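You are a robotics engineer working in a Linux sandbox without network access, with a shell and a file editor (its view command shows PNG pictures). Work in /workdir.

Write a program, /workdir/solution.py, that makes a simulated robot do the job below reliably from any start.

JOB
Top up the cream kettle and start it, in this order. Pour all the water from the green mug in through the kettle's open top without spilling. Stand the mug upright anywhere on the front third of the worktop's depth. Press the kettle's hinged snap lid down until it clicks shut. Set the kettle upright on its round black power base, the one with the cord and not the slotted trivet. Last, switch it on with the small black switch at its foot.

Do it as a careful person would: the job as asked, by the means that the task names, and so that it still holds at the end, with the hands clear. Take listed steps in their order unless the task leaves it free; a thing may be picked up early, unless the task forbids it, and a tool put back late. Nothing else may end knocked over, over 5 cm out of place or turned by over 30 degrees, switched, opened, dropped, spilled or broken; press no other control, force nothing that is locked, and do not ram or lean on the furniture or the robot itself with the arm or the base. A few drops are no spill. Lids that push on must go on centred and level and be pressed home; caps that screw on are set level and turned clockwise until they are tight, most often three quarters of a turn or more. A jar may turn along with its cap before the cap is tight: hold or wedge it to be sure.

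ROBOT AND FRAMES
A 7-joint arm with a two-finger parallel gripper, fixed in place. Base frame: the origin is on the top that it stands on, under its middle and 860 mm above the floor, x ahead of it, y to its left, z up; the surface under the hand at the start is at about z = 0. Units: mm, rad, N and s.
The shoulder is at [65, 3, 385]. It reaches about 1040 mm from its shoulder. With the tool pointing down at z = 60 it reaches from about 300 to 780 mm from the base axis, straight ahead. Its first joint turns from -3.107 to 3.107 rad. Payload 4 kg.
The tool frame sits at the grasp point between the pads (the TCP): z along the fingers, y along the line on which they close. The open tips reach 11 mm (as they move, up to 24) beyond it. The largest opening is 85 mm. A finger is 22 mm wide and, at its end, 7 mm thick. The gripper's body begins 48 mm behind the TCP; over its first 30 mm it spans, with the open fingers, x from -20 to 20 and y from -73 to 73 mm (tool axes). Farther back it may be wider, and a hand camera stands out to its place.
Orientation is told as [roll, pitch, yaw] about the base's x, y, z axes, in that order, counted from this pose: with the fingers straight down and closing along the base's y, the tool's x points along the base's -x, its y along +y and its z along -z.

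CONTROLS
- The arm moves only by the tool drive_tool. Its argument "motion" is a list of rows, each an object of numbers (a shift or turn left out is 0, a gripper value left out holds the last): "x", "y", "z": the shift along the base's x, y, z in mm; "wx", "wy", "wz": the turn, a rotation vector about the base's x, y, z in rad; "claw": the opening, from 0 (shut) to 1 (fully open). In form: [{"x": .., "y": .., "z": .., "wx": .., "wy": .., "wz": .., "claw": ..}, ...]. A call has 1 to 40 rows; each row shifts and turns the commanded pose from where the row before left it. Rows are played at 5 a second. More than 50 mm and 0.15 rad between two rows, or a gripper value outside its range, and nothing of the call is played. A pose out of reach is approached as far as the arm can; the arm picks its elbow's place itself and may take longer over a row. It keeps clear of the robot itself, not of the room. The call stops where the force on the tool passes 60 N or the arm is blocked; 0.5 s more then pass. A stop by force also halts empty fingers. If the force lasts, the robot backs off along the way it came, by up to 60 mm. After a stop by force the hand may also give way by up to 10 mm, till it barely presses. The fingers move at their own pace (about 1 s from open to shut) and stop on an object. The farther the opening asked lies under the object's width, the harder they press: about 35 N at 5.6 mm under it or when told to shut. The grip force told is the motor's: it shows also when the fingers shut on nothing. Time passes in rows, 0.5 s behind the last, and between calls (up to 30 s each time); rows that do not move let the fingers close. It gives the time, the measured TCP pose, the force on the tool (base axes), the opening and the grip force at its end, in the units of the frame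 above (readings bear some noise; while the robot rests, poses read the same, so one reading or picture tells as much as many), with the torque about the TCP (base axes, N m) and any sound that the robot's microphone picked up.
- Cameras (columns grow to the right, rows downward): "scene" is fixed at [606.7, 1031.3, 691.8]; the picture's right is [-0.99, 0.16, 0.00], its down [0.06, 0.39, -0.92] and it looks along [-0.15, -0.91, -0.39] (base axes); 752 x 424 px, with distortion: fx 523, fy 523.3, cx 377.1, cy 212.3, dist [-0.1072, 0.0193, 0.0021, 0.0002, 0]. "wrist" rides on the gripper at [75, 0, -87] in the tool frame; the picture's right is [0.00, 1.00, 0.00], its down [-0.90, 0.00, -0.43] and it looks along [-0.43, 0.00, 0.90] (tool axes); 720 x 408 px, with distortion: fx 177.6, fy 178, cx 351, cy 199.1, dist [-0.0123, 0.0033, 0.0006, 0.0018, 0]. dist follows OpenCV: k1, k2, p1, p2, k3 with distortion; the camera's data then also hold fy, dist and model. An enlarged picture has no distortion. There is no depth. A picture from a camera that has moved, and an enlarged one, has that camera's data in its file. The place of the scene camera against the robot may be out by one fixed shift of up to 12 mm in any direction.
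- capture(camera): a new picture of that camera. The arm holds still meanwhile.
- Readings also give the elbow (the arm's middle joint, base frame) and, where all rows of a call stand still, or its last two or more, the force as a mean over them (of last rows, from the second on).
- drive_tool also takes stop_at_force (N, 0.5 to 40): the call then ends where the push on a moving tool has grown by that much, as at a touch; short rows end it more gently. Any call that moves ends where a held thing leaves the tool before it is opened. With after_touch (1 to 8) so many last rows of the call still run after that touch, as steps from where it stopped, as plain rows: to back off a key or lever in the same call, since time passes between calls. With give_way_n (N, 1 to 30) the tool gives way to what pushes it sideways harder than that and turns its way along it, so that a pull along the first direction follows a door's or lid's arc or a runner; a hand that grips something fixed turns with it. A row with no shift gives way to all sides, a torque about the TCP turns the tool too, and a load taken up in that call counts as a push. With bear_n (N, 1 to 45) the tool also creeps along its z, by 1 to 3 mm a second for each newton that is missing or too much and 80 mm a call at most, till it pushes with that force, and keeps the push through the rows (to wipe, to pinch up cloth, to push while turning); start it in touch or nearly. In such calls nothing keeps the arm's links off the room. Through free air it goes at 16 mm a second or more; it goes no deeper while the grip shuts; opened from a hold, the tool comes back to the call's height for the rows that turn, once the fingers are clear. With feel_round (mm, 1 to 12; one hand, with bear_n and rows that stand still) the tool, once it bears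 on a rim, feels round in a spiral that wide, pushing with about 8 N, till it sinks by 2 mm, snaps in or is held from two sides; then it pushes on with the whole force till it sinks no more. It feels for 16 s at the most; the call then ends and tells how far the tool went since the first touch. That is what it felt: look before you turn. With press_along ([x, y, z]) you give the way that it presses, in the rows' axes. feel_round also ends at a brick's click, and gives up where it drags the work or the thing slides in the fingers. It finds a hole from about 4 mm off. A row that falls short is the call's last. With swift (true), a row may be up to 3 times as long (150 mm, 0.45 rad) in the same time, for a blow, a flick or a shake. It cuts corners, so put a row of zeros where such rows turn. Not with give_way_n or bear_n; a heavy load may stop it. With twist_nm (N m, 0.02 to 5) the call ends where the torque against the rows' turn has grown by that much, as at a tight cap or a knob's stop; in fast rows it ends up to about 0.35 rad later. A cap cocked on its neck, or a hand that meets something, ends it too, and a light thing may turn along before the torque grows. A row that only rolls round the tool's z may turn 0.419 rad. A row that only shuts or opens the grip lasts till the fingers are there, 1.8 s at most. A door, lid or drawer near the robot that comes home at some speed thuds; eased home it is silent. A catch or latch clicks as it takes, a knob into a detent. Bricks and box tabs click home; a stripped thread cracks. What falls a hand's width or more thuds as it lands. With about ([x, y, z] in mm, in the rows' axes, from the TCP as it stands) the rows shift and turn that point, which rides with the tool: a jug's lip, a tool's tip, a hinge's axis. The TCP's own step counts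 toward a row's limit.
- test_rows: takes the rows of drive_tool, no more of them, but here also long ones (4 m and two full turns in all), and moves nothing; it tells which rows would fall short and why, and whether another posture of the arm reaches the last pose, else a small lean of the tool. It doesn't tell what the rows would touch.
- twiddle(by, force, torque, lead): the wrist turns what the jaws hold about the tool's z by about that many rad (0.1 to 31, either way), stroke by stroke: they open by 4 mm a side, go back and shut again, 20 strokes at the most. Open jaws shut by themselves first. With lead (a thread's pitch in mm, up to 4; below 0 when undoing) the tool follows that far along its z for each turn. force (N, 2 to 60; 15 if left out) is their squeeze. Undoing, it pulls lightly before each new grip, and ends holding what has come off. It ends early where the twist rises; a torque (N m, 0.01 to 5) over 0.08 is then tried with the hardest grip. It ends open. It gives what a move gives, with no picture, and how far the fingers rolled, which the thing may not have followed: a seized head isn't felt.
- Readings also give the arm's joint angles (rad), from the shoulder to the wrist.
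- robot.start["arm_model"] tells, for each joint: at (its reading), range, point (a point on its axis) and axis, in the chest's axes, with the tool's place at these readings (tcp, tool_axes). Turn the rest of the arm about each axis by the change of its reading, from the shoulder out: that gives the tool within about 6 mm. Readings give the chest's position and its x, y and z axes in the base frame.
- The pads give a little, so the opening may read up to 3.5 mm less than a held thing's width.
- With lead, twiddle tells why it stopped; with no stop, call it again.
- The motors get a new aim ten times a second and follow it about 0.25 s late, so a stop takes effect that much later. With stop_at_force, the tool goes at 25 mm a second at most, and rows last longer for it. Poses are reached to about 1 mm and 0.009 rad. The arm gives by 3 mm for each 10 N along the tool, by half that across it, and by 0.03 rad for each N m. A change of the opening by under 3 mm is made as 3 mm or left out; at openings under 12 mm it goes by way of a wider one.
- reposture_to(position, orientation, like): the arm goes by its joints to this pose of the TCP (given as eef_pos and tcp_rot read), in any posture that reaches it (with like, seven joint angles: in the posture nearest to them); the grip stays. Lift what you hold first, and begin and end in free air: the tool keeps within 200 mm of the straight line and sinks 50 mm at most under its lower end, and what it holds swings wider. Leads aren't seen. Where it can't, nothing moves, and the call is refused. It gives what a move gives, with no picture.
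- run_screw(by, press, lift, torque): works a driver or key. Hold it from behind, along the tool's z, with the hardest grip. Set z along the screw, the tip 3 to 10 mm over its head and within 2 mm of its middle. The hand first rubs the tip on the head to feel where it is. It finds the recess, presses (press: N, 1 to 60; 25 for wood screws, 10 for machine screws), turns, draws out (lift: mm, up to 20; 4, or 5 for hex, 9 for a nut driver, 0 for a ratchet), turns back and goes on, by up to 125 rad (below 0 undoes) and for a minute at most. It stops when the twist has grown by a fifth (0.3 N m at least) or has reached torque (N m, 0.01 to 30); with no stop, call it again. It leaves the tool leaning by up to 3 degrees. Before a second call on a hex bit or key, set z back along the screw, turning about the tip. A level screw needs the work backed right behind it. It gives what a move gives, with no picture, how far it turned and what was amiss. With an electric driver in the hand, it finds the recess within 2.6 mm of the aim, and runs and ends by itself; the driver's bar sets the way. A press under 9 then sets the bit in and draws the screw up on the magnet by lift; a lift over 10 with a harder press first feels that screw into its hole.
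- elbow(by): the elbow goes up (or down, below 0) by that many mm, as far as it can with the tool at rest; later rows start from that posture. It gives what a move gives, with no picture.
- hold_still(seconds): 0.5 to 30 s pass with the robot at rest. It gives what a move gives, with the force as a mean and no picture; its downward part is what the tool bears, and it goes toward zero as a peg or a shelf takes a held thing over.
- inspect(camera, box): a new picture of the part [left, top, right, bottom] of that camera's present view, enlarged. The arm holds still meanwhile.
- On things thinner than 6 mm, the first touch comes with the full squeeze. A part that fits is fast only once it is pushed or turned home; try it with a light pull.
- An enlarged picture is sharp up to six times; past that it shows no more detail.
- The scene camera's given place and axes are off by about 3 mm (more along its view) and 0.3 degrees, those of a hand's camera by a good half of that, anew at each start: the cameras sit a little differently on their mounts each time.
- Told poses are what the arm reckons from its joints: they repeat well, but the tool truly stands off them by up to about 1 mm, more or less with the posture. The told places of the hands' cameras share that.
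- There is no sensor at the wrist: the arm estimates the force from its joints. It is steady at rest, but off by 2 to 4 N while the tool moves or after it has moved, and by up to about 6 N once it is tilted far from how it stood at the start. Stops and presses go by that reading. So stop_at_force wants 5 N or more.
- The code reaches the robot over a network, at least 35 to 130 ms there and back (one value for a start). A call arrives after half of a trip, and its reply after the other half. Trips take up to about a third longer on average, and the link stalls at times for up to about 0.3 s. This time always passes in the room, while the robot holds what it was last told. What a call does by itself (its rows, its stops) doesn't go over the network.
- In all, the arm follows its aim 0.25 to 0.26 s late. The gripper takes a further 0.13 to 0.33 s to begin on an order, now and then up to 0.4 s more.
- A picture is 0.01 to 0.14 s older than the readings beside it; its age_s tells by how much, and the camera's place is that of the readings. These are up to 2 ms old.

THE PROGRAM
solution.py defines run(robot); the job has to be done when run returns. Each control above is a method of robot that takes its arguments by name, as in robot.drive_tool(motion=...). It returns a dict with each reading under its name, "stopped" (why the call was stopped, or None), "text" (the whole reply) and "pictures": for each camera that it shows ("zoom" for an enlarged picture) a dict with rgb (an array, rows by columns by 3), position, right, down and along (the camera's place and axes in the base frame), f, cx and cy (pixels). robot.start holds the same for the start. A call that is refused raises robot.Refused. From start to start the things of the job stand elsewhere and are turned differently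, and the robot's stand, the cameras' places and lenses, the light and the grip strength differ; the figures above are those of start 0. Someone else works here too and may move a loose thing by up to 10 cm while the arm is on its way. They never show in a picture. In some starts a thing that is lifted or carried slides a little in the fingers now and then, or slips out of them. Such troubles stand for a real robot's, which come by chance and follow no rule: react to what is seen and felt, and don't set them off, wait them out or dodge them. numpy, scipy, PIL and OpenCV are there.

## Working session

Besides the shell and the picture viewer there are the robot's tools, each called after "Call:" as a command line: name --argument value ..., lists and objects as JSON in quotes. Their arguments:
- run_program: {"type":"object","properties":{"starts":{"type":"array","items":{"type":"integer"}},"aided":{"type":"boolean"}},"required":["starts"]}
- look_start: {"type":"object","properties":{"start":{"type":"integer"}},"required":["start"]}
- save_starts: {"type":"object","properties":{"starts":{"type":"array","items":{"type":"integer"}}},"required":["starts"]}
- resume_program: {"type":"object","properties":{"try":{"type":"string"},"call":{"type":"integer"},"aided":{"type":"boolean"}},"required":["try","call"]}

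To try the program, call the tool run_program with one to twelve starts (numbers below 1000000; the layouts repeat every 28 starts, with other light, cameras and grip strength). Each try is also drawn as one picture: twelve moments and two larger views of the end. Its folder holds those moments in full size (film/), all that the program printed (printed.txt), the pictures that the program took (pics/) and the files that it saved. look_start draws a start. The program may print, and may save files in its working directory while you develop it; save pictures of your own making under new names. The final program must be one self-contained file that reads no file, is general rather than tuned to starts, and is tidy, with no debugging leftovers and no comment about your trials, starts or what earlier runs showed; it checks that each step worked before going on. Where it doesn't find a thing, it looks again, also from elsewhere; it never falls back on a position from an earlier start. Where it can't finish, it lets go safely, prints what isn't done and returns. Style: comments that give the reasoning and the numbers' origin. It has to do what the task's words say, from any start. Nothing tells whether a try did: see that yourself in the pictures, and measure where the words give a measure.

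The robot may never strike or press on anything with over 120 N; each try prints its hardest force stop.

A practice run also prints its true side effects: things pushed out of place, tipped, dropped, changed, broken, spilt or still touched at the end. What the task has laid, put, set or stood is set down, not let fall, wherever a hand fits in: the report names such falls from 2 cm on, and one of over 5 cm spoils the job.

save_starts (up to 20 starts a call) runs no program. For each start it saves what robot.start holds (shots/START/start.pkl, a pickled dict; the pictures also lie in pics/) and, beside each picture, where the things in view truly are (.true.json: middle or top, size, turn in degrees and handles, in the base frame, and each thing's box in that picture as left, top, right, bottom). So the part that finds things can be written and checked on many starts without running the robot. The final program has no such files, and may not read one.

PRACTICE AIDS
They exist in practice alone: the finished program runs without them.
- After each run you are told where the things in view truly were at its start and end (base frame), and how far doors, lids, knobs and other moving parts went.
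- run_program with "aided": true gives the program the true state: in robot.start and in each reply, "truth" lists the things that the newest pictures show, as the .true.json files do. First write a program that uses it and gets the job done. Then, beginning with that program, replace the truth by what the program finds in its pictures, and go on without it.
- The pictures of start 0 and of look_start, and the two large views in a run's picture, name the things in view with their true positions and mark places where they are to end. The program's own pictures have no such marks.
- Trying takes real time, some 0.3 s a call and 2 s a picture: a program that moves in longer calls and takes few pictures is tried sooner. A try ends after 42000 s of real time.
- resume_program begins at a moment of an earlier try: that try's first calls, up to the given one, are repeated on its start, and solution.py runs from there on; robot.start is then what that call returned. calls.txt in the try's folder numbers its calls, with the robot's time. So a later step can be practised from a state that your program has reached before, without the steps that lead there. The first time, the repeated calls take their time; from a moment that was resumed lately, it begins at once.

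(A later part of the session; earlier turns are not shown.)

```bash
cd /workdir && cat src/d_ways.py src/e_hand.py
```

```text
# ---------------------------------------------------------------- ways to do each step
# Each function gives the costs of many ways and a function that makes the legs of some.

STAND_OFF = 90.0  # the hand stops this far short of a thing and looks at it again
HOVER = 25.0  # a carried thing's last stop over the place where it is set down
OVER_LID, OVER_CLUTTER = 335.0, CLUTTER + 40  # carrying heights; the open lid's top is at 305
GRIP_WIDTH = {"mug": 2 * MUG_RADIUS, "kettle": 2 * KETTLE_HANDLE_RADIUS, "cord": 5.5}
OPENING = {"mug": FULL_OPENING, "kettle": 46.0, "cord": 26.0}  # some 10 mm beside a handle or cord
CORD_FREE = 18.0  # an opening that lets the cord go
WEIGHT = {"mug": 6.0, "kettle": 15.0}  # with their water, as the arm feels them
CAMERA = np.array([75, 0, -87.0])  # the wrist camera's place in the tool's frame


def slanted(turn, dip):
    """The direction with this heading that points down by this angle."""
    return times(np.cos(dip), heading(turn)) - times(np.sin(dip), UP)


def at_height(t, z):
    return raised(t, z - t[..., 2, 3])


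def across(start, spot, swing, z, steps=9):
    """Paths of an upright thing at the height z to a spot, turning by swing on the way."""
    share = np.linspace(0, 1, steps)
    places = place_of(start) + times(share, (spot - place_of(start))[..., None, :])
    return at_height(upright(places, yaw_of(start) + swing[:, None] * share), z)


def swings(start, yaw, long_way):
    """The turn from a pose's yaw to another yaw, the short or the long way round."""
    swing = wrapped(yaw - yaw_of(start))
    return swing - long_way * np.sign(swing) * 2 * np.pi


def taking(grip, name):
    """The legs on which the open hand comes to a grip along its fingers."""
    return [Leg(chain(backed(grip, STAND_OFF)), OPENING[name]),
            Leg(chain(backed(grip, STAND_OFF / 2), grip), OPENING[name], 6, (name,))]


def leaving(grip, name):
    return [Leg(chain(grip, backed(grip, STAND_OFF), steps=2), OPENING[name], 6, (name,))]


def holding(path, grip, name, margin=10.0, on=None):
    """The leg on which the hand carries a thing along a path of that thing."""
    load = (MUG_BALLS if name == "mug" else KETTLE_BALLS, inverse(grip), (name, on))
    return [Leg(path @ grip[..., None, :, :], GRIP_WIDTH[name] + 8 * (name == "kettle"), margin, (name,),
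                load, 0.0 if on else WEIGHT[name])]


def view_ways(points, steep, chance):
    """Poses from which the wrist camera sees these points, the more `steep` the more from
    right above. The fingers leave it free from 20 degrees over their line to 30 under it."""
    middle = points.mean(0) * [1, 1, 0]
    toward = bearing(middle)
    short, aside, z, dip, roll = choices([0, 70, 140, 220, 300], [-100, 0, 100], [430, 510, 590],
                                         np.arange(45, 91, 15) * DEG, np.array([0, 90, -90, 180]) * DEG)
    eyes = carried(upright(middle, toward), np.column_stack([-short, aside, z]))
    cameras = aimed(eyes, slanted(toward, dip), heading(toward) + UP) @ upright((0, 0, 0), roll)
    x, y, far = np.moveaxis(carried(inverse(cameras), points), -1, 0)
    seen = (np.abs(np.arctan2(x, far) + 5 * DEG) < 25 * DEG) & (np.abs(y) < 1.5 * far)
    cost = (3 * (1 - seen.mean(1)) + steep * np.hypot(short, aside) / z + z / 1000 + 0.05 * np.abs(roll)
            + RANDOM.uniform(0, chance, len(z)))
    return cost, lambda i: [Leg(chain(cameras[i] @ pose(-CAMERA)), FULL_OPENING, 45)]


def front_spots(world, away_from, apart):
    """Places along the middle of the front third, the better the farther from a thing."""
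    x, y = choices(np.arange(-700, -160, 30), -DEPTH / 6 + np.array([-35, 0, 35]))
    spots = carried(world.room, np.column_stack([x, y, 0 * x]))
    crowded = np.maximum(apart - np.linalg.norm(spots - place_of(away_from), axis=1), 0)
    return spots, crowded / 150 + np.abs(y + DEPTH / 6) / 200


def mug_grips(turn, dip, z, short):
    """Tool poses in the mug's frame across its middle, if the mug leaves room for them."""
    grips = backed(aimed(times(z, UP), slanted(turn, dip), heading(turn) + UP), short)
    handle = least_gap(lambda p: to_line(p, MUG_HANDLE), grips, finger_balls(80)) - MUG_HANDLE_RADIUS
    return grips[np.minimum(least_gap(to_mug, grips, PALM_BALLS), handle) > 4.5]


# To pour, the hand comes almost level with the mug's handle beyond the fingertips. It holds
# the mug at half its height, 5 mm short of its axis so that the palm clears the rim.
# Where there is no room for that, it comes more steeply and has to hold it higher.
POUR_GRIPS = np.concatenate([
    mug_grips(*choices(np.arange(-50, 51, 10) * DEG, np.array([14, 22]) * DEG, [48], [5])),
    mug_grips(*choices(np.r_[-50:51:20, 150:211:20] * DEG, np.array([36, 52]) * DEG, [64], [5]))])
TOP_GRIPS = mug_grips(*choices(np.r_[-45:46:15, 135:226:15] * DEG, np.array([55, 70, 85]) * DEG, [66], [0]))

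# The lip's height over the kettle's rim at each tilt, so that the mug's wall and foot clear
# the rim by 15 mm. Water first runs back along the wall, so the lip starts past the middle.
POUR_TILT = np.array([0, 15, 30, 45, 60, 75, 90, 102, 114]) * DEG
POUR_HEIGHT = np.array([122, 118, 106, 88, 66, 44, 26, 20, 20])
POUR_AHEAD = np.array([10, 10, 12, 14, 14, 12, 7, 1, -5])


def pouring(middle, lip, toward):
    """The mug's poses as it tilts over the point of its rim at the angle `lip`."""
    middle, lip, toward = (np.asarray(v)[:, None] for v in (middle, lip, toward))
    where = middle + times(POUR_AHEAD, heading(toward)) + times(POUR_HEIGHT, UP)
    tilt = turned(times(POUR_TILT, heading(toward + np.pi / 2)))
    return (pose(where, tilt) @ upright((0, 0, 0), toward - lip)
            @ pose(-MUG_RADIUS * heading(lip) - MUG_HEIGHT * UP))


def pour_ways(world, mug, held=None):
    """From the mug's pose to the end of the pour. The open lid often forces the mug higher.
    Water that meets a finger or the handle is thrown about, so the lip keeps from both."""
    grips = POUR_GRIPS if held is None else held[None]
    which, aside, toward, extra, shy = choices(
        range(len(grips)), np.arange(-52.5, 53, 15) * DEG, np.arange(0, 360, 10) * DEG,
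        [5, 35, 65, 100, 115], [0, 8])
    which = which.astype(int)
    lip = wrapped(bearing(grips[which, :, 2]) + aside)
    swing = swings(mug, toward - lip, 0)
    cost = (extra / 110 + shy / 40 + 0.6 * (aside / (60 * DEG)) ** 4 + 0.1 * np.abs(swing)
            + np.maximum(60 - np.abs(lip) / DEG, 0) / 50 + 0.5 * (grips[which, 2, 2] < -0.5))
    middle = carried(world.kettle, times(-shy, EX) + times(KETTLE_HEIGHT + extra, UP))

    def legs(i):
        grip, pour = grips[which[i]], pouring(middle[i], lip[i], toward[i])
        over = across(mug, place_of(pour[:, 0]), swing[i], OVER_LID)
        lift = taking(mug @ grip, "mug") + holding(
            chain(raised(mug, HOVER), over[:, 0], steps=4), grip, "mug")
        return (lift if held is None else []) + holding(over, grip, "mug") + holding(
            np.concatenate([chain(over[:, -1], pour[:, 0], steps=2), pour[:, 1:]], 1), grip, "mug", 12)

    return np.where(np.abs(lip) > 39 * DEG, cost, np.inf), legs


def down_ways(world, name, thing, grip, hold, here):
    """From a thing's pose in the air to a place on the front third, and off it. The place is
    well away from the other thing, or, with `here`, right below if that is free."""
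    spots, cost = front_spots(world, world.kettle if name == "mug" else world.mug, 380)
    if here and world.on_front_third(thing, 6 + (MUG_RADIUS if name == "mug" else KETTLE_FOOT)):
        spots, cost = np.vstack([spots, place_of(thing)]), np.r_[cost + 1, 0]
    which, swing, z = choices(range(len(spots)), np.arange(-240, 241, 15) * DEG,
                              np.unique(np.maximum(thing[2, 3], [HOVER, OVER_CLUTTER, OVER_LID])))
    which = which.astype(int)

    def legs(i):
        over = across(thing, spots[which[i]], swing[i], z[i, None], 13)
        down = chain(over[:, -1], at_height(over[:, -1], HOVER), steps=4)
        return (holding(chain(thing, over[:, 0], steps=3)[:, 1:], hold, name, 0, "top")
                + holding(over, hold, name, 5) + holding(down, hold, name, 5)
                + leaving(at_height(over[:, -1], 0) @ grip, name))

    return cost[which] + 0.08 * np.abs(swing) + (z - thing[2, 3]) / 200, legs


def shift_ways(world, name, goal):
    """To stand the mug or the kettle at a goal from where it can be taken for its step.
    The mug is lifted from above; the kettle is drawn over the worktop."""
    thing = getattr(world, name)
    grips, costs, z = ((TOP_GRIPS, 1 + TOP_GRIPS[:, 2, 2], HOVER) if name == "mug"
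                       else (DRAW_GRIPS, DRAW_COSTS, 0))
    which, long_way = choices(range(len(grips)), [0, 1]).astype(int)
    grip, swing = grips[which], swings(thing, yaw_of(goal), long_way)

    def legs(i):
        path = across(thing, place_of(goal), swing[i], z, 13)
        return (taking(thing @ grip[i], name) + holding(path[:, 1:], grip[i], name, 5, "top")
                + leaving(goal @ grip[i], name))

    return np.where(np.abs(swing) < 230 * DEG, costs[which] + 0.2 * np.abs(swing), np.inf), legs


def pointing(lean, toward, roll):
    """Poses of the shut hand, leaning to point toward a heading, that have the lowest part of
    the fingertips at the origin: the middle of their end, of an edge, or a corner."""
    tools = aimed((0, 0, 0), slanted(toward, np.pi / 2 - lean), heading(toward) + UP) @ upright((0, 0, 0), roll)
    corners = carried(tools, np.array([[x, y, tip_reach(0)] for x in (-10, 10) for y in (-6, 6)]))
    weight = np.exp(-corners[..., 2:] / 1.5)
    lowest = (weight * corners).sum(1) / weight.sum(1)
    lowest[:, 2] = corners[..., 2].min(1)
    return pose(-lowest) @ tools


def pressing(spot, hands, touch):
    """The legs on which the fingertips come to a spot and straight down on it."""
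    on = pose(spot) @ hands
    return [Leg(chain(backed(raised(on, 20), STAND_OFF)), 0), Leg(chain(raised(on, 20)), 0, 7),
            Leg(chain(raised(on, -4)), 0, 4, (touch,))]


def lid_ways(world):
    """The fingertips sweep the open lid over by its knob; a lid that lies on its catch they
    press straight down on its knob, since a push from the side would slide the kettle."""
    lean, toward, roll = choices(np.array([6, 18, 30, 42, 54]) * DEG, np.arange(0, 360, 20) * DEG,
                                 np.array([0, 90, -90]) * DEG)
    hands = pointing(lean, toward, roll)
    knob = carried(lid_frame(world.lid), KNOB[None])[0]
    behind, swept, knob = carried(world.kettle, knob + np.array([[42, 0, -4], [-50, 0, -4], [0, 0, 0]]))

    def legs(i):
        if world.lid < LID_OPEN / 2:
            return pressing(knob, hands[i], "lid")
        start = pose(behind) @ hands[i]
        return [Leg(chain(backed(start, STAND_OFF)), 0), Leg(chain(start), 0, 10),
                Leg(chain(pose(swept) @ hands[i]), 0, 10, ("lid",))]

    return lean ** 2 + 0.15 * np.abs(roll), legs


def switch_ways(world):
    """The hand leans in from outside, so that it clears the kettle's body and handle."""
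    lean, aside, roll = choices(np.array([12, 24, 36]) * DEG, np.arange(-60, 61, 30) * DEG,
                                np.array([0, 90, -90, 180]) * DEG)
    paddle = world.kettle @ switch_frame()
    hands = pointing(lean, yaw_of(paddle) + np.pi + aside, roll)
    return (lean ** 2 + 0.1 * np.abs(aside) + 0.15 * np.abs(roll),
            lambda i: pressing(carried(paddle, PRESS_POINT[None])[0], hands[i], "switch"))


def off_cord(tools):
    """A freed cord lies on the lower pad, which would drag it; so the hand leaves almost level."""
    out = pose(-50 * slanted(bearing(tools[..., 2]), 12 * DEG)) @ tools
    return chain(tools, out, backed(out, 60), steps=2)


def cord_ways(world, rim):
    """To pinch a cord that runs from the base's far rim across it to the plug, 50 mm along,
    where a finger fits under it, and to lead it round till it is 45 degrees from the plug. It
    is taut, so the pinch may get no farther from the plug. The base turns along and is drawn
    a little to that side, so the side away from the trivet is better."""
    lean, toward, flip, twist, side = choices(
        np.arange(18, 61, 6) * DEG, np.arange(0, 360, 10) * DEG, [-1, 1], [0, 0.15, 0.3, 0.4, 0.5], [-1, 1])
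    middle, plug, share = place_of(world.base), world.plug(), np.linspace(0, 1, 9)
    sweep = side * ((side * (bearing(plug - middle) - bearing(rim - middle))) % (2 * np.pi) - 45 * DEG)
    turns = bearing(rim - middle) + times(sweep, share)
    cords = middle + times(BASE_RADIUS - 10 * share, heading(turns)) + times(rim[2], UP) - plug
    spots = plug + times(np.minimum(np.linalg.norm(cords, axis=-1), np.linalg.norm(rim - plug) - 50), unit(cords))
    spots[..., 2] = np.maximum(spots[..., 2], 42)
    hands = backed(aimed((0, 0, 0), slanted(toward, np.pi / 2 - lean), times(flip, plug - rim)), 12)

    def legs(i):
        path = upright(spots[i], times(twist[i] * sweep[i], share)) @ hands[i, None]
        return [Leg(chain(backed(path[:, 0], STAND_OFF), path[:, 0], steps=2), OPENING["cord"], 3, ("top",)),
                Leg(path, GRIP_WIDTH["cord"], 3, ("top",)),
                Leg(off_cord(path[:, -1]), CORD_FREE, 2, ("top",))]

    return lean ** 2 + (np.cos(turns[:, 4] - yaw_of(world.room)) < 0), legs


def draw_grips():
    """Tool poses in the kettle's frame that pinch the top bar of its handle from above, and
    their costs. Those that lean over the lid or aside reach a handle by the wall. The knob is
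    no hold, since a pull on it undoes the lid's catch."""
    dip, lean, side = choices(np.arange(55, 126, 10) * DEG, np.array([0, -18, 18, -36, 36]) * DEG, [-1, 1])
    grips = about([0, 0, 180], times(lean, EX)) @ aimed([98, 0, 184], slanted(0 * dip, dip), times(side, EX))
    lid = least_gap(lambda p: to_lid(p, 0), grips, hand_balls(OPENING["kettle"]))
    return grips[lid > 5], (1 + grips[:, 2, 2] + np.abs(lean))[lid > 5]


def wrench_grips():
    """Tool poses in the kettle's frame with one finger inside the upright bar of the handle
    and one outside it. Pads on the bar's sides would let the 1.5 kg swing down between them;
    for the same reason the fingers lie square to the handle's plane. They dip but little,
    since a steep hand would bear the bar on its very tips."""
    side, dip = choices([-1, 1], np.array([12, 21, 30]) * DEG)
    return backed(aimed([125, 0, 124], slanted(side * 90 * DEG, dip), UP), -5)


def wedged(grips, angle):
    """Such grips, rolled so far that the pads' edges wedge the bar and bear the kettle level."""
    return grips @ upright((0, 0, 0), angle * np.sign(grips[..., 1, 2]))


def wedge_at(width):
    """The wedge's angle, from how far the bar has prised the pads apart."""
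    angles = np.linspace(0, 50 * DEG, 26)
    return np.interp(width, GRIP_WIDTH["kettle"] / np.cos(angles) + FINGER_WIDTH * np.tan(angles), angles)


(DRAW_GRIPS, DRAW_COSTS), WRENCH_GRIPS = draw_grips(), wrench_grips()
BASE_YAWS = np.arange(0, 360, 5) * DEG


def base_yaw_costs(arm, world):
    """How well the kettle's handle and switch are clear, and the switch can be pressed, for
    each turn of the kettle on its base."""
    costs = []
    for yaw in BASE_YAWS:
        there = world.but(kettle=upright(place_of(world.base) + BASE_SEAT * UP, yaw), lid=0)
        room = least_gap(lambda p: there.distance(p, ("kettle",)), there.kettle, KETTLE_JUTS)
        cost, legs = switch_ways(there)
        press = spare_room(arm, there, legs(np.arange(len(cost)))) if room > 5 else np.zeros(1)
        costs.append(2 / (1 + (press > 0).sum()) + 4 / room if (press > 0).any() else np.inf)
    return np.array(costs)


def kettle_ways(world, yaw_costs, kettle, grips, holds, taken=False):
    """From the kettle's pose to the base, and off its handle. `grips` are the hand's poses
    on the standing kettle, `holds` those on the hanging one."""
    which, yaw, long_way = choices(range(len(grips)), range(len(BASE_YAWS)), [0, 1]).astype(int)
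    swing = swings(kettle, BASE_YAWS[yaw], long_way)
    dip = -np.arcsin(grips[which, 2, 2])
    cost = yaw_costs[yaw] + 0.1 * np.abs(swing) + 2 * np.maximum(dip - 21 * DEG, 0)
    # Where the base is close under the plug, the wide foot comes down in front of that.
    above = place_of(world.base) + OVER_CLUTTER * UP
    above += world.room[:3, 1] * np.clip(KETTLE_FOOT + 25 - world.distance(above, ("clutter", "kettle")), 0, 25)

    def legs(i):
        grip, hold = grips[which[i]], holds[which[i]]
        over = across(kettle, above, swing[i], OVER_CLUTTER, 13)
        seated = upright(place_of(world.base) + BASE_SEAT * UP, BASE_YAWS[yaw[i]])
        lift = taking(kettle @ grip, "kettle") + holding(
            chain(raised(kettle, HOVER), over[:, 0], steps=2), hold, "kettle", 6)
        down = holding(chain(over[:, -1], raised(seated, 2 * HOVER), steps=2)[:, 1:], hold, "kettle", 4)
        return (([] if taken else lift) + holding(over, hold, "kettle", 6) + down
                + [Leg(chain(seated @ hold), OPENING["kettle"], 6, ("kettle",))]
                + leaving(seated @ grip, "kettle"))

    return np.where(np.abs(swing) < 260 * DEG, cost, np.inf), legs


def goals(world, name):
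    """Where to stand a thing that can't be taken where it is, the likeliest first. The hand
    has most room for the mug from the open front, and for the kettle with its handle toward
    the arm; a handle that is by the wall may have to be turned to the back first."""
    other, best_out, yaws = ((world.kettle, 330, [-130, -90, -50]) if name == "mug"
                             else (world.mug, 600, [-150, -168, 175, -60]))
    thing, (spots, cost) = getattr(world, name), front_spots(world, other, 330)
    cost += np.linalg.norm(spots - place_of(thing), axis=1) / 300
    cost += np.maximum(np.abs(np.linalg.norm(spots[:, :2] - [60, 0], axis=1) - best_out) - 40, 0) / 80
    which, yaw = choices(range(len(spots)), np.array(yaws) * DEG + yaw_of(world.room))
    cost = cost[which.astype(int)] + 0.15 * np.abs(swings(thing, yaw, 0))
    order = np.argsort(cost + RANDOM.uniform(0, 0.4, len(cost)))[:40]
    return upright(spots[which[order].astype(int)], yaw[order])
# ---------------------------------------------------------------- the robot's controls

FINGERS_DOWN = np.diag([-1.0, 1, -1])  # the tool's axes at roll, pitch and yaw 0
ROW_TIME, MOST_ROWS = 0.2, 40


class Hand:
    """Moves in terms of poses, and keeps the latest readings."""

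    def __init__(self, robot):
        self.robot, self.arm, self.clicks = robot, Arm(robot.start), 0
        self.note(robot.start)

    def note(self, reply):
        turn = Rotation.from_euler("xyz", reply["tcp_rot"]).as_matrix()
        self.tool = pose(reply["eef_pos"], turn @ FINGERS_DOWN)
        self.q, self.width = np.array(reply["joint angles"]), reply["grip_width"]
        self.squeeze, self.stopped = reply["finger_force"], reply.get("stopped")
        self.clicks += str(reply.get("heard")).count("click")

    def wait(self, seconds=0.5):
        self.note(self.robot.hold_still(seconds=seconds))

    def open_to(self, width):
        self.note(self.robot.drive_tool(motion=[{"claw": width / FULL_OPENING}]))

    def glide(self, path, speed=150.0, swing=0.5, **options):
        """Along the poses, at no more than these mm and rad a second, easing in and out.
        Rows count from the measured pose, which makes up for the arm's sag under a load.
        Tells whether the end was reached."""
        path = np.concatenate([self.tool[None], np.reshape(path, (-1, 4, 4))])
        shift, turn = (np.linalg.norm(v, axis=-1) for v in gap_between(path[:-1], path[1:]))
        due = np.r_[0, np.cumsum(np.maximum(shift / speed, turn / swing) / ROW_TIME + 1e-6)]
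        calls = int(np.ceil(due[-1] / (MOST_ROWS - 3)))
        count = int(np.ceil(due[-1] / calls)) + 2
        ease = np.minimum(3, np.minimum(np.arange(count) + 1, count - np.arange(count)))
        for call in range(calls):
            at = np.interp((call + np.r_[0, np.cumsum(ease)] / ease.sum()) * due[-1] / calls,
                           due, np.arange(len(path)))
            before = np.minimum(at.astype(int), len(path) - 2)
            poses = part_way(path[before], path[before + 1], at - before)
            rows = np.concatenate(gap_between(poses[:-1], poses[1:]), 1).tolist()
            self.note(self.robot.drive_tool(
                motion=[dict(zip(("x", "y", "z", "wx", "wy", "wz"), row)) for row in rows], **options))
            if self.stopped:
                return False
        return True

    def move(self, path, *pace, **options):
        """A glide on which nothing should be met."""
        goal = np.reshape(path, (-1, 4, 4))[-1]
        if not self.glide(path, *pace, **options):
            raise Trouble(f"a move was stopped: {self.stopped}")
        if np.linalg.norm(place_of(goal) - place_of(self.tool)) > 12:
            raise Trouble("a move fell short")

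    def travel(self, world, posture, goal):
        """By the joints to a posture, in hops so short that the arm keeps to the route."""
        route = find_route(self.arm, world, self.q, posture, max(self.width, 0))
        for a, b in zip(route, route[1:]):
            for q in np.linspace(a, b, 2 + int(np.abs(b - a).max() / 0.6))[1:]:
                tool = self.arm.forward(q)[0]
                turn = Rotation.from_matrix(tool[:3, :3] @ FINGERS_DOWN).as_euler("xyz")
                self.note(self.robot.reposture_to(
                    position=place_of(tool).tolist(), orientation=turn.tolist(), like=q.tolist()))
                if self.stopped:
                    raise Trouble(f"the arm was stopped on its way: {self.stopped}")
        if np.linalg.norm(place_of(goal) - place_of(self.tool)) > 2:
            self.move(goal)
```

```bash
cd /workdir && cat src/h_job.py
```

```text
# ---------------------------------------------------------------- the job

TRIES = 10  # for each step
BLUR = (5.0, 4 * DEG)  # the mug's pose in the hand is measured no better than this
# A thing that shifts or turns more than this in the fingers is gripped anew. The kettle may
# swing some 15 degrees round its handle as it comes to rest on a finger.
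SLID = {"mug": (12.0, 13 * DEG), "kettle": (19.0, 28 * DEG)}
MOVED = (10.0, 10 * DEG)  # a thing that is farther than this from its place needs a new plan
# The kettle's 1.7 N m prise the pads apart till its handle is wedged aslant between their
# edges. At this opening they lie wide enough to bear it level; a weak squeeze (N) gives more.
WEDGE_OPENING = 36.0
SQUEEZES, WEDGES = [18, 22], np.array([34, 28]) * DEG


def differ(a, b, limits):
    return any(np.linalg.norm(gap) > limit for gap, limit in zip(gap_between(a, b), limits))


class Job:
    def __init__(self, robot):
        self.hand, self.world = Hand(robot), World()
        self.arm, self.eyes = self.hand.arm, Eyes(robot, self.hand)
        self.held = None  # the name of what is in the hand
        self.grip = self.hold = None  # the tool's pose in that thing's frame: as taken, and now
        self.wedge = None  # the angle of the kettle's handle between the pads, while it is lifted
        self.strength = SQUEEZES[0]  # the fingers' squeeze, as felt on the last thing
        self.trail = None  # the path by which the hand came near to a thing
        self.setbacks = 0  # in the present step

    # ------------------------------------------------------------ looking

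    def look(self, *needed):
        """Measures the hold and the things named anew, and notes if another thing has moved."""
        world, eyes, lifted = self.world, self.eyes, {}
        eyes.look(self.in_air() if self.held == "kettle" else None)
        if self.held:
            thing = eyes.in_hand(self.held, world.but(**{self.held: self.in_air()}))
            if thing is None:
                raise Trouble(f"the {self.held} is not seen in the hand")
            hold, lifted = inverse(thing) @ self.hand.tool, {self.held: thing}
            if self.held == "kettle" or differ(hold, self.hold, BLUR):
                self.hold = hold
        for name in ("mug", "kettle", "base"):
            if name in needed:
                found, world.lid = eyes.find(name, world)
                if found is None:
                    raise Trouble(f"the {name} is not seen standing anywhere")
                setattr(world, name, found)
            elif name != self.held and getattr(world, name) is not None:
                setattr(world, name, eyes.watch(name, world.but(**lifted)))
        if self.over_base(lifted.get("kettle", world.kettle), 30):
            world.base = eyes.base_under(world.but(**lifted))

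    def view(self, points, steep):
        """With each setback, the place to look from is picked more freely."""
        self.go(self.plan(view_ways(points, steep, 0.15 + 0.3 * self.setbacks), "look"), FULL_OPENING)

    def survey(self, *needed):
        """From above the front third, finds the worktop's corner and the things named."""
        world, eyes = self.world, self.eyes
        if world.room is None:
            eyes.look()
            world.room = eyes.room(None)
        if world.room is None:
            # Turning about the upright is safe wherever the hand is.
            self.hand.move(about(place_of(self.hand.tool), 50 * DEG * UP) @ self.hand.tool)
            raise Trouble("the worktop's corner is not seen")
        self.view(carried(world.room, choices([-600, -400, -200, 0], [-DEPTH / 3, 0], [0, 150]).T), 0.6)
        eyes.look()
        closer = eyes.room(world.room)
        world.room = world.room if closer is None else closer
        self.look(*needed)

    def find_base(self):
        """From above the back of the worktop, then from right above the base."""
        world = self.world
        self.view(carried(world.room, choices([-550, -300, -50], [-700, -400], [0]).T), 0.6)
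        self.look("base")
        aslant = self.eyes.pictures[0]
        self.view(ring(190, 0, 12, place_of(world.base)), 3)
        self.look("base")
        world.tall = self.eyes.tall(world, [aslant, self.eyes.pictures[0]])

    # ------------------------------------------------------------ moving

    def plan(self, ways, what, from_here=False):
        plan = best_way(self.arm, self.world, ways, self.hand.q if from_here else None, self.hand.q)
        if plan is None:
            raise Trouble(f"there is no clear way to {what}")
        return plan

    def go(self, plan, opening):
        self.hand.travel(self.world, plan.posture, plan.paths[0][0])
        if abs(self.hand.width - opening) > 3:
            self.hand.open_to(opening)

    def come_to(self, name, plan, opening):
        """To the start of a plan. Gives its paths, mended for where the thing is now seen."""
        planned = getattr(self.world, name)
        self.go(plan, opening)
        self.look(name)
        seen = getattr(self.world, name)
        if differ(planned, seen, MOVED):
            raise Trouble(f"the {name} has been moved")
        return [seen @ inverse(planned) @ path for path in plan.paths]

    def retreat(self):
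        """Back along the trail, from the point of it where the hand is."""
        trail, self.trail = self.trail, None
        if trail is not None:
            shift, turn = (np.linalg.norm(v, axis=-1) for v in gap_between(trail, self.hand.tool))
            self.hand.move(trail[max(np.argmin(shift + 200 * turn) - 1, 0)::-1], 100, 0.4)

    def in_air(self):
        """The pose of what is held."""
        if self.wedge is not None:
            # What the bar prises open beyond the hand's roll, the kettle tips forward by.
            wedge = wedge_at(self.hand.width)
            self.hold = about(place_of(self.hold), (wedge - self.wedge) * EY) @ self.hold
            self.wedge = wedge
        return self.hand.tool @ inverse(self.hold)

    def grasp(self, name, paths):
        hand = self.hand
        self.trail = np.concatenate(paths[:2])
        hand.move(paths[0])
        hand.move(paths[1], stop_at_force=12)
        hand.open_to(0)
        if abs(hand.width - GRIP_WIDTH[name]) > 6:
            hand.open_to(OPENING[name])
            raise Trouble(f"the fingers did not close on the {name}")
        self.grip = self.hold = inverse(getattr(self.world, name)) @ hand.tool
        self.held, self.trail, self.strength = name, None, hand.squeeze

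    def carry(self, place, yaw, *pace):
        """The held thing to an upright pose."""
        self.in_air()
        self.hand.move(upright(place, yaw) @ self.hold, *pace)

    def lost(self):
        return self.hand.width < GRIP_WIDTH[self.held] - 8

    def check_hold(self, may_slide=False):
        if self.lost():
            raise Trouble(f"the {self.held} has slipped out")
        self.look()
        turn, shift = np.linalg.norm((self.hold - self.grip)[:3, 2:], axis=0)  # of the fingers' line
        if not may_slide and np.greater((shift, turn), SLID[self.held]).any():
            raise Trouble(f"the {self.held} has slid in the fingers")

    def set_down(self, z):
        """Straight down till what is below takes the weight. At 8 mm a second the stop's lag
        of a quarter second adds 2 mm, which the arm's give turns into some 10 N."""
        thing = self.in_air()
        goal = upright(place_of(thing), yaw_of(thing))
        if thing[2, 3] > z + 14:
            self.hand.move(at_height(goal, z + 14) @ self.hold, 25, stop_at_force=9)
        if self.hand.glide(at_height(goal, z - 20) @ self.hold, 8, stop_at_force=7):
            raise Trouble(f"the {self.held} met nothing to stand on")
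        self.let_go(z)

    def let_go(self, z):
        """The kettle's handle may have slid or tipped in the fingers, so they first go back
        to their place on it; else the inner one could hook its bend."""
        name, hand, thing = self.held, self.hand, self.in_air()
        thing = at_height(upright(place_of(thing), yaw_of(thing)), z)
        setattr(self.world, name, thing)
        hand.open_to(min(max(OPENING[name], hand.width + 14), FULL_OPENING))
        if self.wedge is not None:
            hand.glide(thing @ self.grip, 25, 0.3)
            hand.open_to(OPENING[name])
        self.held = self.wedge = None
        self.trail = chain(backed(hand.tool, STAND_OFF), hand.tool, steps=6)[0]
        hand.move(self.trail[0], stop_at_force=10)
        self.trail = None

    def put_down(self, here):
        """On the front third. What has to be lifted first may settle anew in the fingers, so
        the rest of the way is planned again after that."""
        name = self.held
        for _ in range(2):
            grip = self.hold if self.wedge is None else self.grip
            lift, *paths = self.plan(down_ways(self.world, name, self.in_air(), grip, self.hold, here),
                                     f"put the {name} down", True).paths
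            rise = lift[-1, 2, 3] - self.hand.tool[2, 3]
            self.hand.move(lift, 60, 0.4)
            if rise < HOVER:
                break
            self.look()
        self.hand.move(paths[0], 100, 0.4)
        with suppress(Trouble):  # what is not seen has to feel its way down from here
            self.look()
            thing = self.in_air()
            if thing[2, 3] > 2 * HOVER:
                self.carry(place_of(at_height(thing, HOVER)), yaw_of(thing), 100, 0.4)
                self.look()
        self.set_down(0)

    def shift(self, name, goal, plan):
        paths = self.come_to(name, plan, OPENING[name])
        self.grasp(name, paths)
        if name == "mug":
            self.hand.move(raised(self.hand.tool, HOVER), 40)
            self.check_hold()
            self.hand.move(paths[2], 80)
            self.check_hold(may_slide=True)
            self.set_down(0)
        else:
            # With its handle raised a little, the kettle rides on the far edge of its foot
            # and can't be pulled over.
            self.hand.move(raised(np.concatenate([self.hand.tool[None], paths[2]]), 6), 50, 0.3)
            self.hand.move(paths[2][-1], 15)
            self.let_go(0)
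        self.look(name)

    def make_ready(self, name, ways_in, limit):
        """Gives a plan for a step. Where none costs less than the limit, first stands the thing
        where one is better; the limit eases with each place weighed and each shift made."""
        world, arm = self.world, self.arm
        for limit, patience in ((limit, 8), (limit + 0.7, 40), (np.inf, 40)):
            best, better = best_way(arm, world, ways_in(world), near=self.hand.q, patience=patience), None
            for rank, goal in enumerate(goals(world, name)):
                if best and best.cost < limit + 0.08 * rank:
                    break
                shift = best_way(arm, world, shift_ways(world, name, goal), near=self.hand.q, patience=3)
                then = world.but(**{name: goal})
                step = shift and best_way(arm, then, ways_in(then), patience=6)
                if step and not (best and best.cost < step.cost + 0.3):
                    best, better = step, (goal, shift)
            if better:
                self.shift(name, *better)
            elif best:
                return best
        raise Trouble(f"there is no clear way to take the {name}")

    def press(self, paths, forces):
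        """Presses with growing force till a click comes. The arm gives by up to 5 mm for each
        10 N, so it aims that much deeper; the last push is a plain one, of some 50 N."""
        hand = self.hand
        self.trail = np.concatenate(paths[:2])
        hand.move(self.trail, 80)
        for force in forces + [None]:
            hand.glide(raised(paths[2], -25), 8, **({"stop_at_force": force} if force else {}))
            hand.glide(paths[1], 40)  # this only unloads the arm, where no stop has done so
            hand.move(paths[1], 40)
            if hand.clicks:
                break
        self.retreat()

    def free_hand(self):
        """Draws back from where it went wrong, and puts down what is held."""
        self.retreat()
        if self.held and self.lost():
            self.held = self.wedge = None
            self.hand.move(raised(backed(self.hand.tool, STAND_OFF), 20), 50)
        if self.held:
            with suppress(Trouble):
                self.look()
            thing, stood = self.in_air(), getattr(self.world, self.held)
            if self.held == "kettle" and self.over_base(thing):
                self.set_down(BASE_SEAT)
            elif np.linalg.norm(place_of(thing) - place_of(raised(stood, HOVER / 2))) < 45:
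                self.set_down(stood[2, 3])
            else:
                self.put_down(here=True)

    def give_up(self):
        """If no free place is in reach, what is held is lowered till it rests, right where it is."""
        try:
            self.free_hand()
        except Trouble:
            if self.held:
                self.hand.glide(at_height(self.hand.tool, 0), 12, stop_at_force=WEIGHT[self.held] + 3)
                self.let_go(max(self.in_air()[2, 3], 0))

    # ------------------------------------------------------------ the steps

    def pour(self):
        world, hand = self.world, self.hand
        if world.lid < LID_OPEN / 2:
            raise Trouble("the lid is not open")
        plan = self.make_ready("mug", lambda w: pour_ways(w, w.mug), 1.9)
        paths = self.come_to("mug", plan, FULL_OPENING)
        self.grasp("mug", paths)
        hand.move(paths[2][0], 40)
        self.check_hold()
        hand.move(paths[2][1:], 120)
        self.check_hold()
        for _ in range(TRIES):
            kettle, hold = world.kettle, self.hold
            over, tilt = self.plan(pour_ways(world, self.in_air(), hold), "pour", True).paths
            hand.move(over, 120, 0.4)
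            self.check_hold()
            if not (differ(kettle, world.kettle, MOVED) or differ(hold, self.hold, (8, 8 * DEG))):
                break
        else:
            raise Trouble("the kettle does not stay in its place")
        # No water comes up to 45 degrees, so there is time for a last look.
        self.trail, wet = tilt, 3 + np.searchsorted(POUR_TILT, 45 * DEG)
        hand.move(tilt[:wet], 100, 20 * DEG)
        self.check_hold()
        if differ(kettle, world.kettle, MOVED):
            raise Trouble("the kettle has been moved")
        hand.move(tilt[wet:], 100, 20 * DEG)
        hand.wait(2.5)
        self.look()
        if tilt_of(self.in_air()) < 102 * DEG:
            raise Trouble("the mug was not tipped far enough to be empty")

    def stand_mug(self):
        self.retreat()
        if self.held:
            self.look()
            self.put_down(here=False)
        self.look("mug")
        if not self.world.on_front_third(self.world.mug, MUG_RADIUS):
            for goal in goals(self.world, "mug"):
                plan = best_way(self.arm, self.world, shift_ways(self.world, "mug", goal), patience=3)
                if plan:
                    self.shift("mug", goal, plan)
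                    return self.stand_mug()
            raise Trouble("the mug can't be brought to the front third")

    def shut_lid(self):
        world, hand = self.world, self.hand
        if world.lid > LID_OPEN / 2 and not hand.clicks:
            paths = self.come_to("kettle", self.plan(lid_ways(world), "push the lid over"), 0)
            self.trail = np.concatenate(paths[:2])
            hand.move(self.trail, 80)
            hand.move(paths[2], stop_at_force=10)
            self.trail = None
            hand.move(raised(backed(hand.tool, 40), 20))
            self.look("kettle")
            if world.lid > LID_OPEN / 2:
                raise Trouble("the lid did not fall")
        if not hand.clicks:
            self.press(self.come_to("kettle", self.plan(lid_ways(world), "press the lid"), 0), [18, 38])
        if not hand.clicks:
            raise Trouble("the lid did not click")
        world.lid = 0

    def clear_base(self):
        """A cord that lies across the base would keep the kettle off its seat."""
        hand = self.hand
        self.find_base()
        cord = self.eyes.cord(self.world)
        if cord is not None:
            plan = self.plan(cord_ways(self.world, cord), "take the cord off the base")
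            self.go(plan, OPENING["cord"])
            self.trail = plan.paths[0]
            hand.move(self.trail, 25, stop_at_force=8)
            hand.open_to(0)
            if hand.width > GRIP_WIDTH["cord"] / 2:
                hand.glide(plan.paths[1], 25, stop_at_force=15)
            hand.open_to(CORD_FREE)
            self.trail = None
            hand.move(off_cord(hand.tool), 20)
            self.find_base()
            if self.eyes.cord(self.world) is not None:
                raise Trouble("the cord still lies across the base")

    def over_base(self, kettle, within=10):
        """The seat leaves the kettle 5 mm of play, and each is measured to about 2 mm."""
        base = self.world.base
        return base is not None and np.hypot(*place_of(inverse(base) @ kettle)[:2]) < within

    def seated(self):
        return self.over_base(self.world.kettle) and tilt_of(self.world.kettle) < 1.5 * DEG

    def seat_kettle(self):
        if not self.seated():
            self.lift_onto_base()

    def lift_onto_base(self):
        world, hand = self.world, self.hand
        perched = self.over_base(world.kettle, BASE_RADIUS + KETTLE_FOOT)
        if not perched:
            self.clear_base()
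        yaw_costs = base_yaw_costs(self.arm, world)
        wedge = np.interp(self.strength, SQUEEZES, WEDGES)

        def ways_in(world):
            return kettle_ways(world, yaw_costs, world.kettle, WRENCH_GRIPS, wedged(WRENCH_GRIPS, wedge))

        plan = self.plan(ways_in(world), "lift the kettle") if perched else self.make_ready("kettle", ways_in, 1.1)
        paths = self.come_to("kettle", plan, OPENING["kettle"])
        self.grasp("kettle", paths)
        # The handle comes up first; then the roll lifts the far edge of the foot.
        self.hold, self.wedge = wedged(self.grip, wedge), wedge
        hand.open_to(WEDGE_OPENING)
        hand.move(raised(world.kettle @ self.hold, [0, 18]), 20, 0.3)
        self.check_hold()
        hand.move(paths[2], 80)
        # The kettle settles in the fingers as it travels, so over the base it is planned anew.
        self.trail = hand.tool[None]
        for arrived in (False, True):
            self.check_hold(may_slide=arrived)
            ways = kettle_ways(world, yaw_costs, self.in_air(), self.grip[None], self.hold[None], True)
            over, down = self.plan(ways, "reach the base", True).paths[:2]
            self.trail = np.concatenate([self.trail, over])
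            hand.move(over, 100, 0.35)
        self.trail = np.concatenate([self.trail, down])
        hand.move(down, 50, 0.2)
        self.trail = None
        self.check_hold(may_slide=True)
        self.carry(place_of(world.base) + (BASE_SEAT + HOVER) * UP, yaw_of(self.in_air()), 50, 0.2)
        self.set_down(BASE_SEAT)
        self.look("kettle")
        if not self.seated():
            raise Trouble("the kettle does not sit on its base")

    def switch_on(self):
        """The switch latches with one click. If the kettle rides on the base's rim, it springs
        back with another."""
        world, hand = self.world, self.hand
        if hand.clicks > 1 or not self.seated():
            self.lift_onto_base()
            hand.clicks = 0
        if not hand.clicks:
            self.press(self.come_to("kettle", self.plan(switch_ways(world), "press the switch"), 0), [12, 25, 38])
        if hand.clicks != 1:
            raise Trouble("the switch did not stay down")


def run(robot):
    job = Job(robot)
    steps = [("pour the water", job.pour, ("mug", "kettle")), ("stand the mug", job.stand_mug, ("mug",)),
             ("shut the lid", job.shut_lid, ("kettle",)),
             ("set the kettle on its base", job.seat_kettle, ("kettle",)),
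             ("switch it on", job.switch_on, ("kettle",))]
    for done, (what, step, things) in enumerate(steps):
        job.hand.clicks = 0
        for job.setbacks in range(TRIES):
            try:
                if job.setbacks or not done:
                    job.free_hand()
                    job.survey(*things)
                step()
                break
            except (Trouble, robot.Refused) as trouble:
                print(f"Trying to {what}: {trouble}.")
        else:
            with suppress(Trouble, robot.Refused):
                job.give_up()
            print("Not done:", "; ".join(what for what, _, _ in steps[done:]))
            return
    print("Done.")
```

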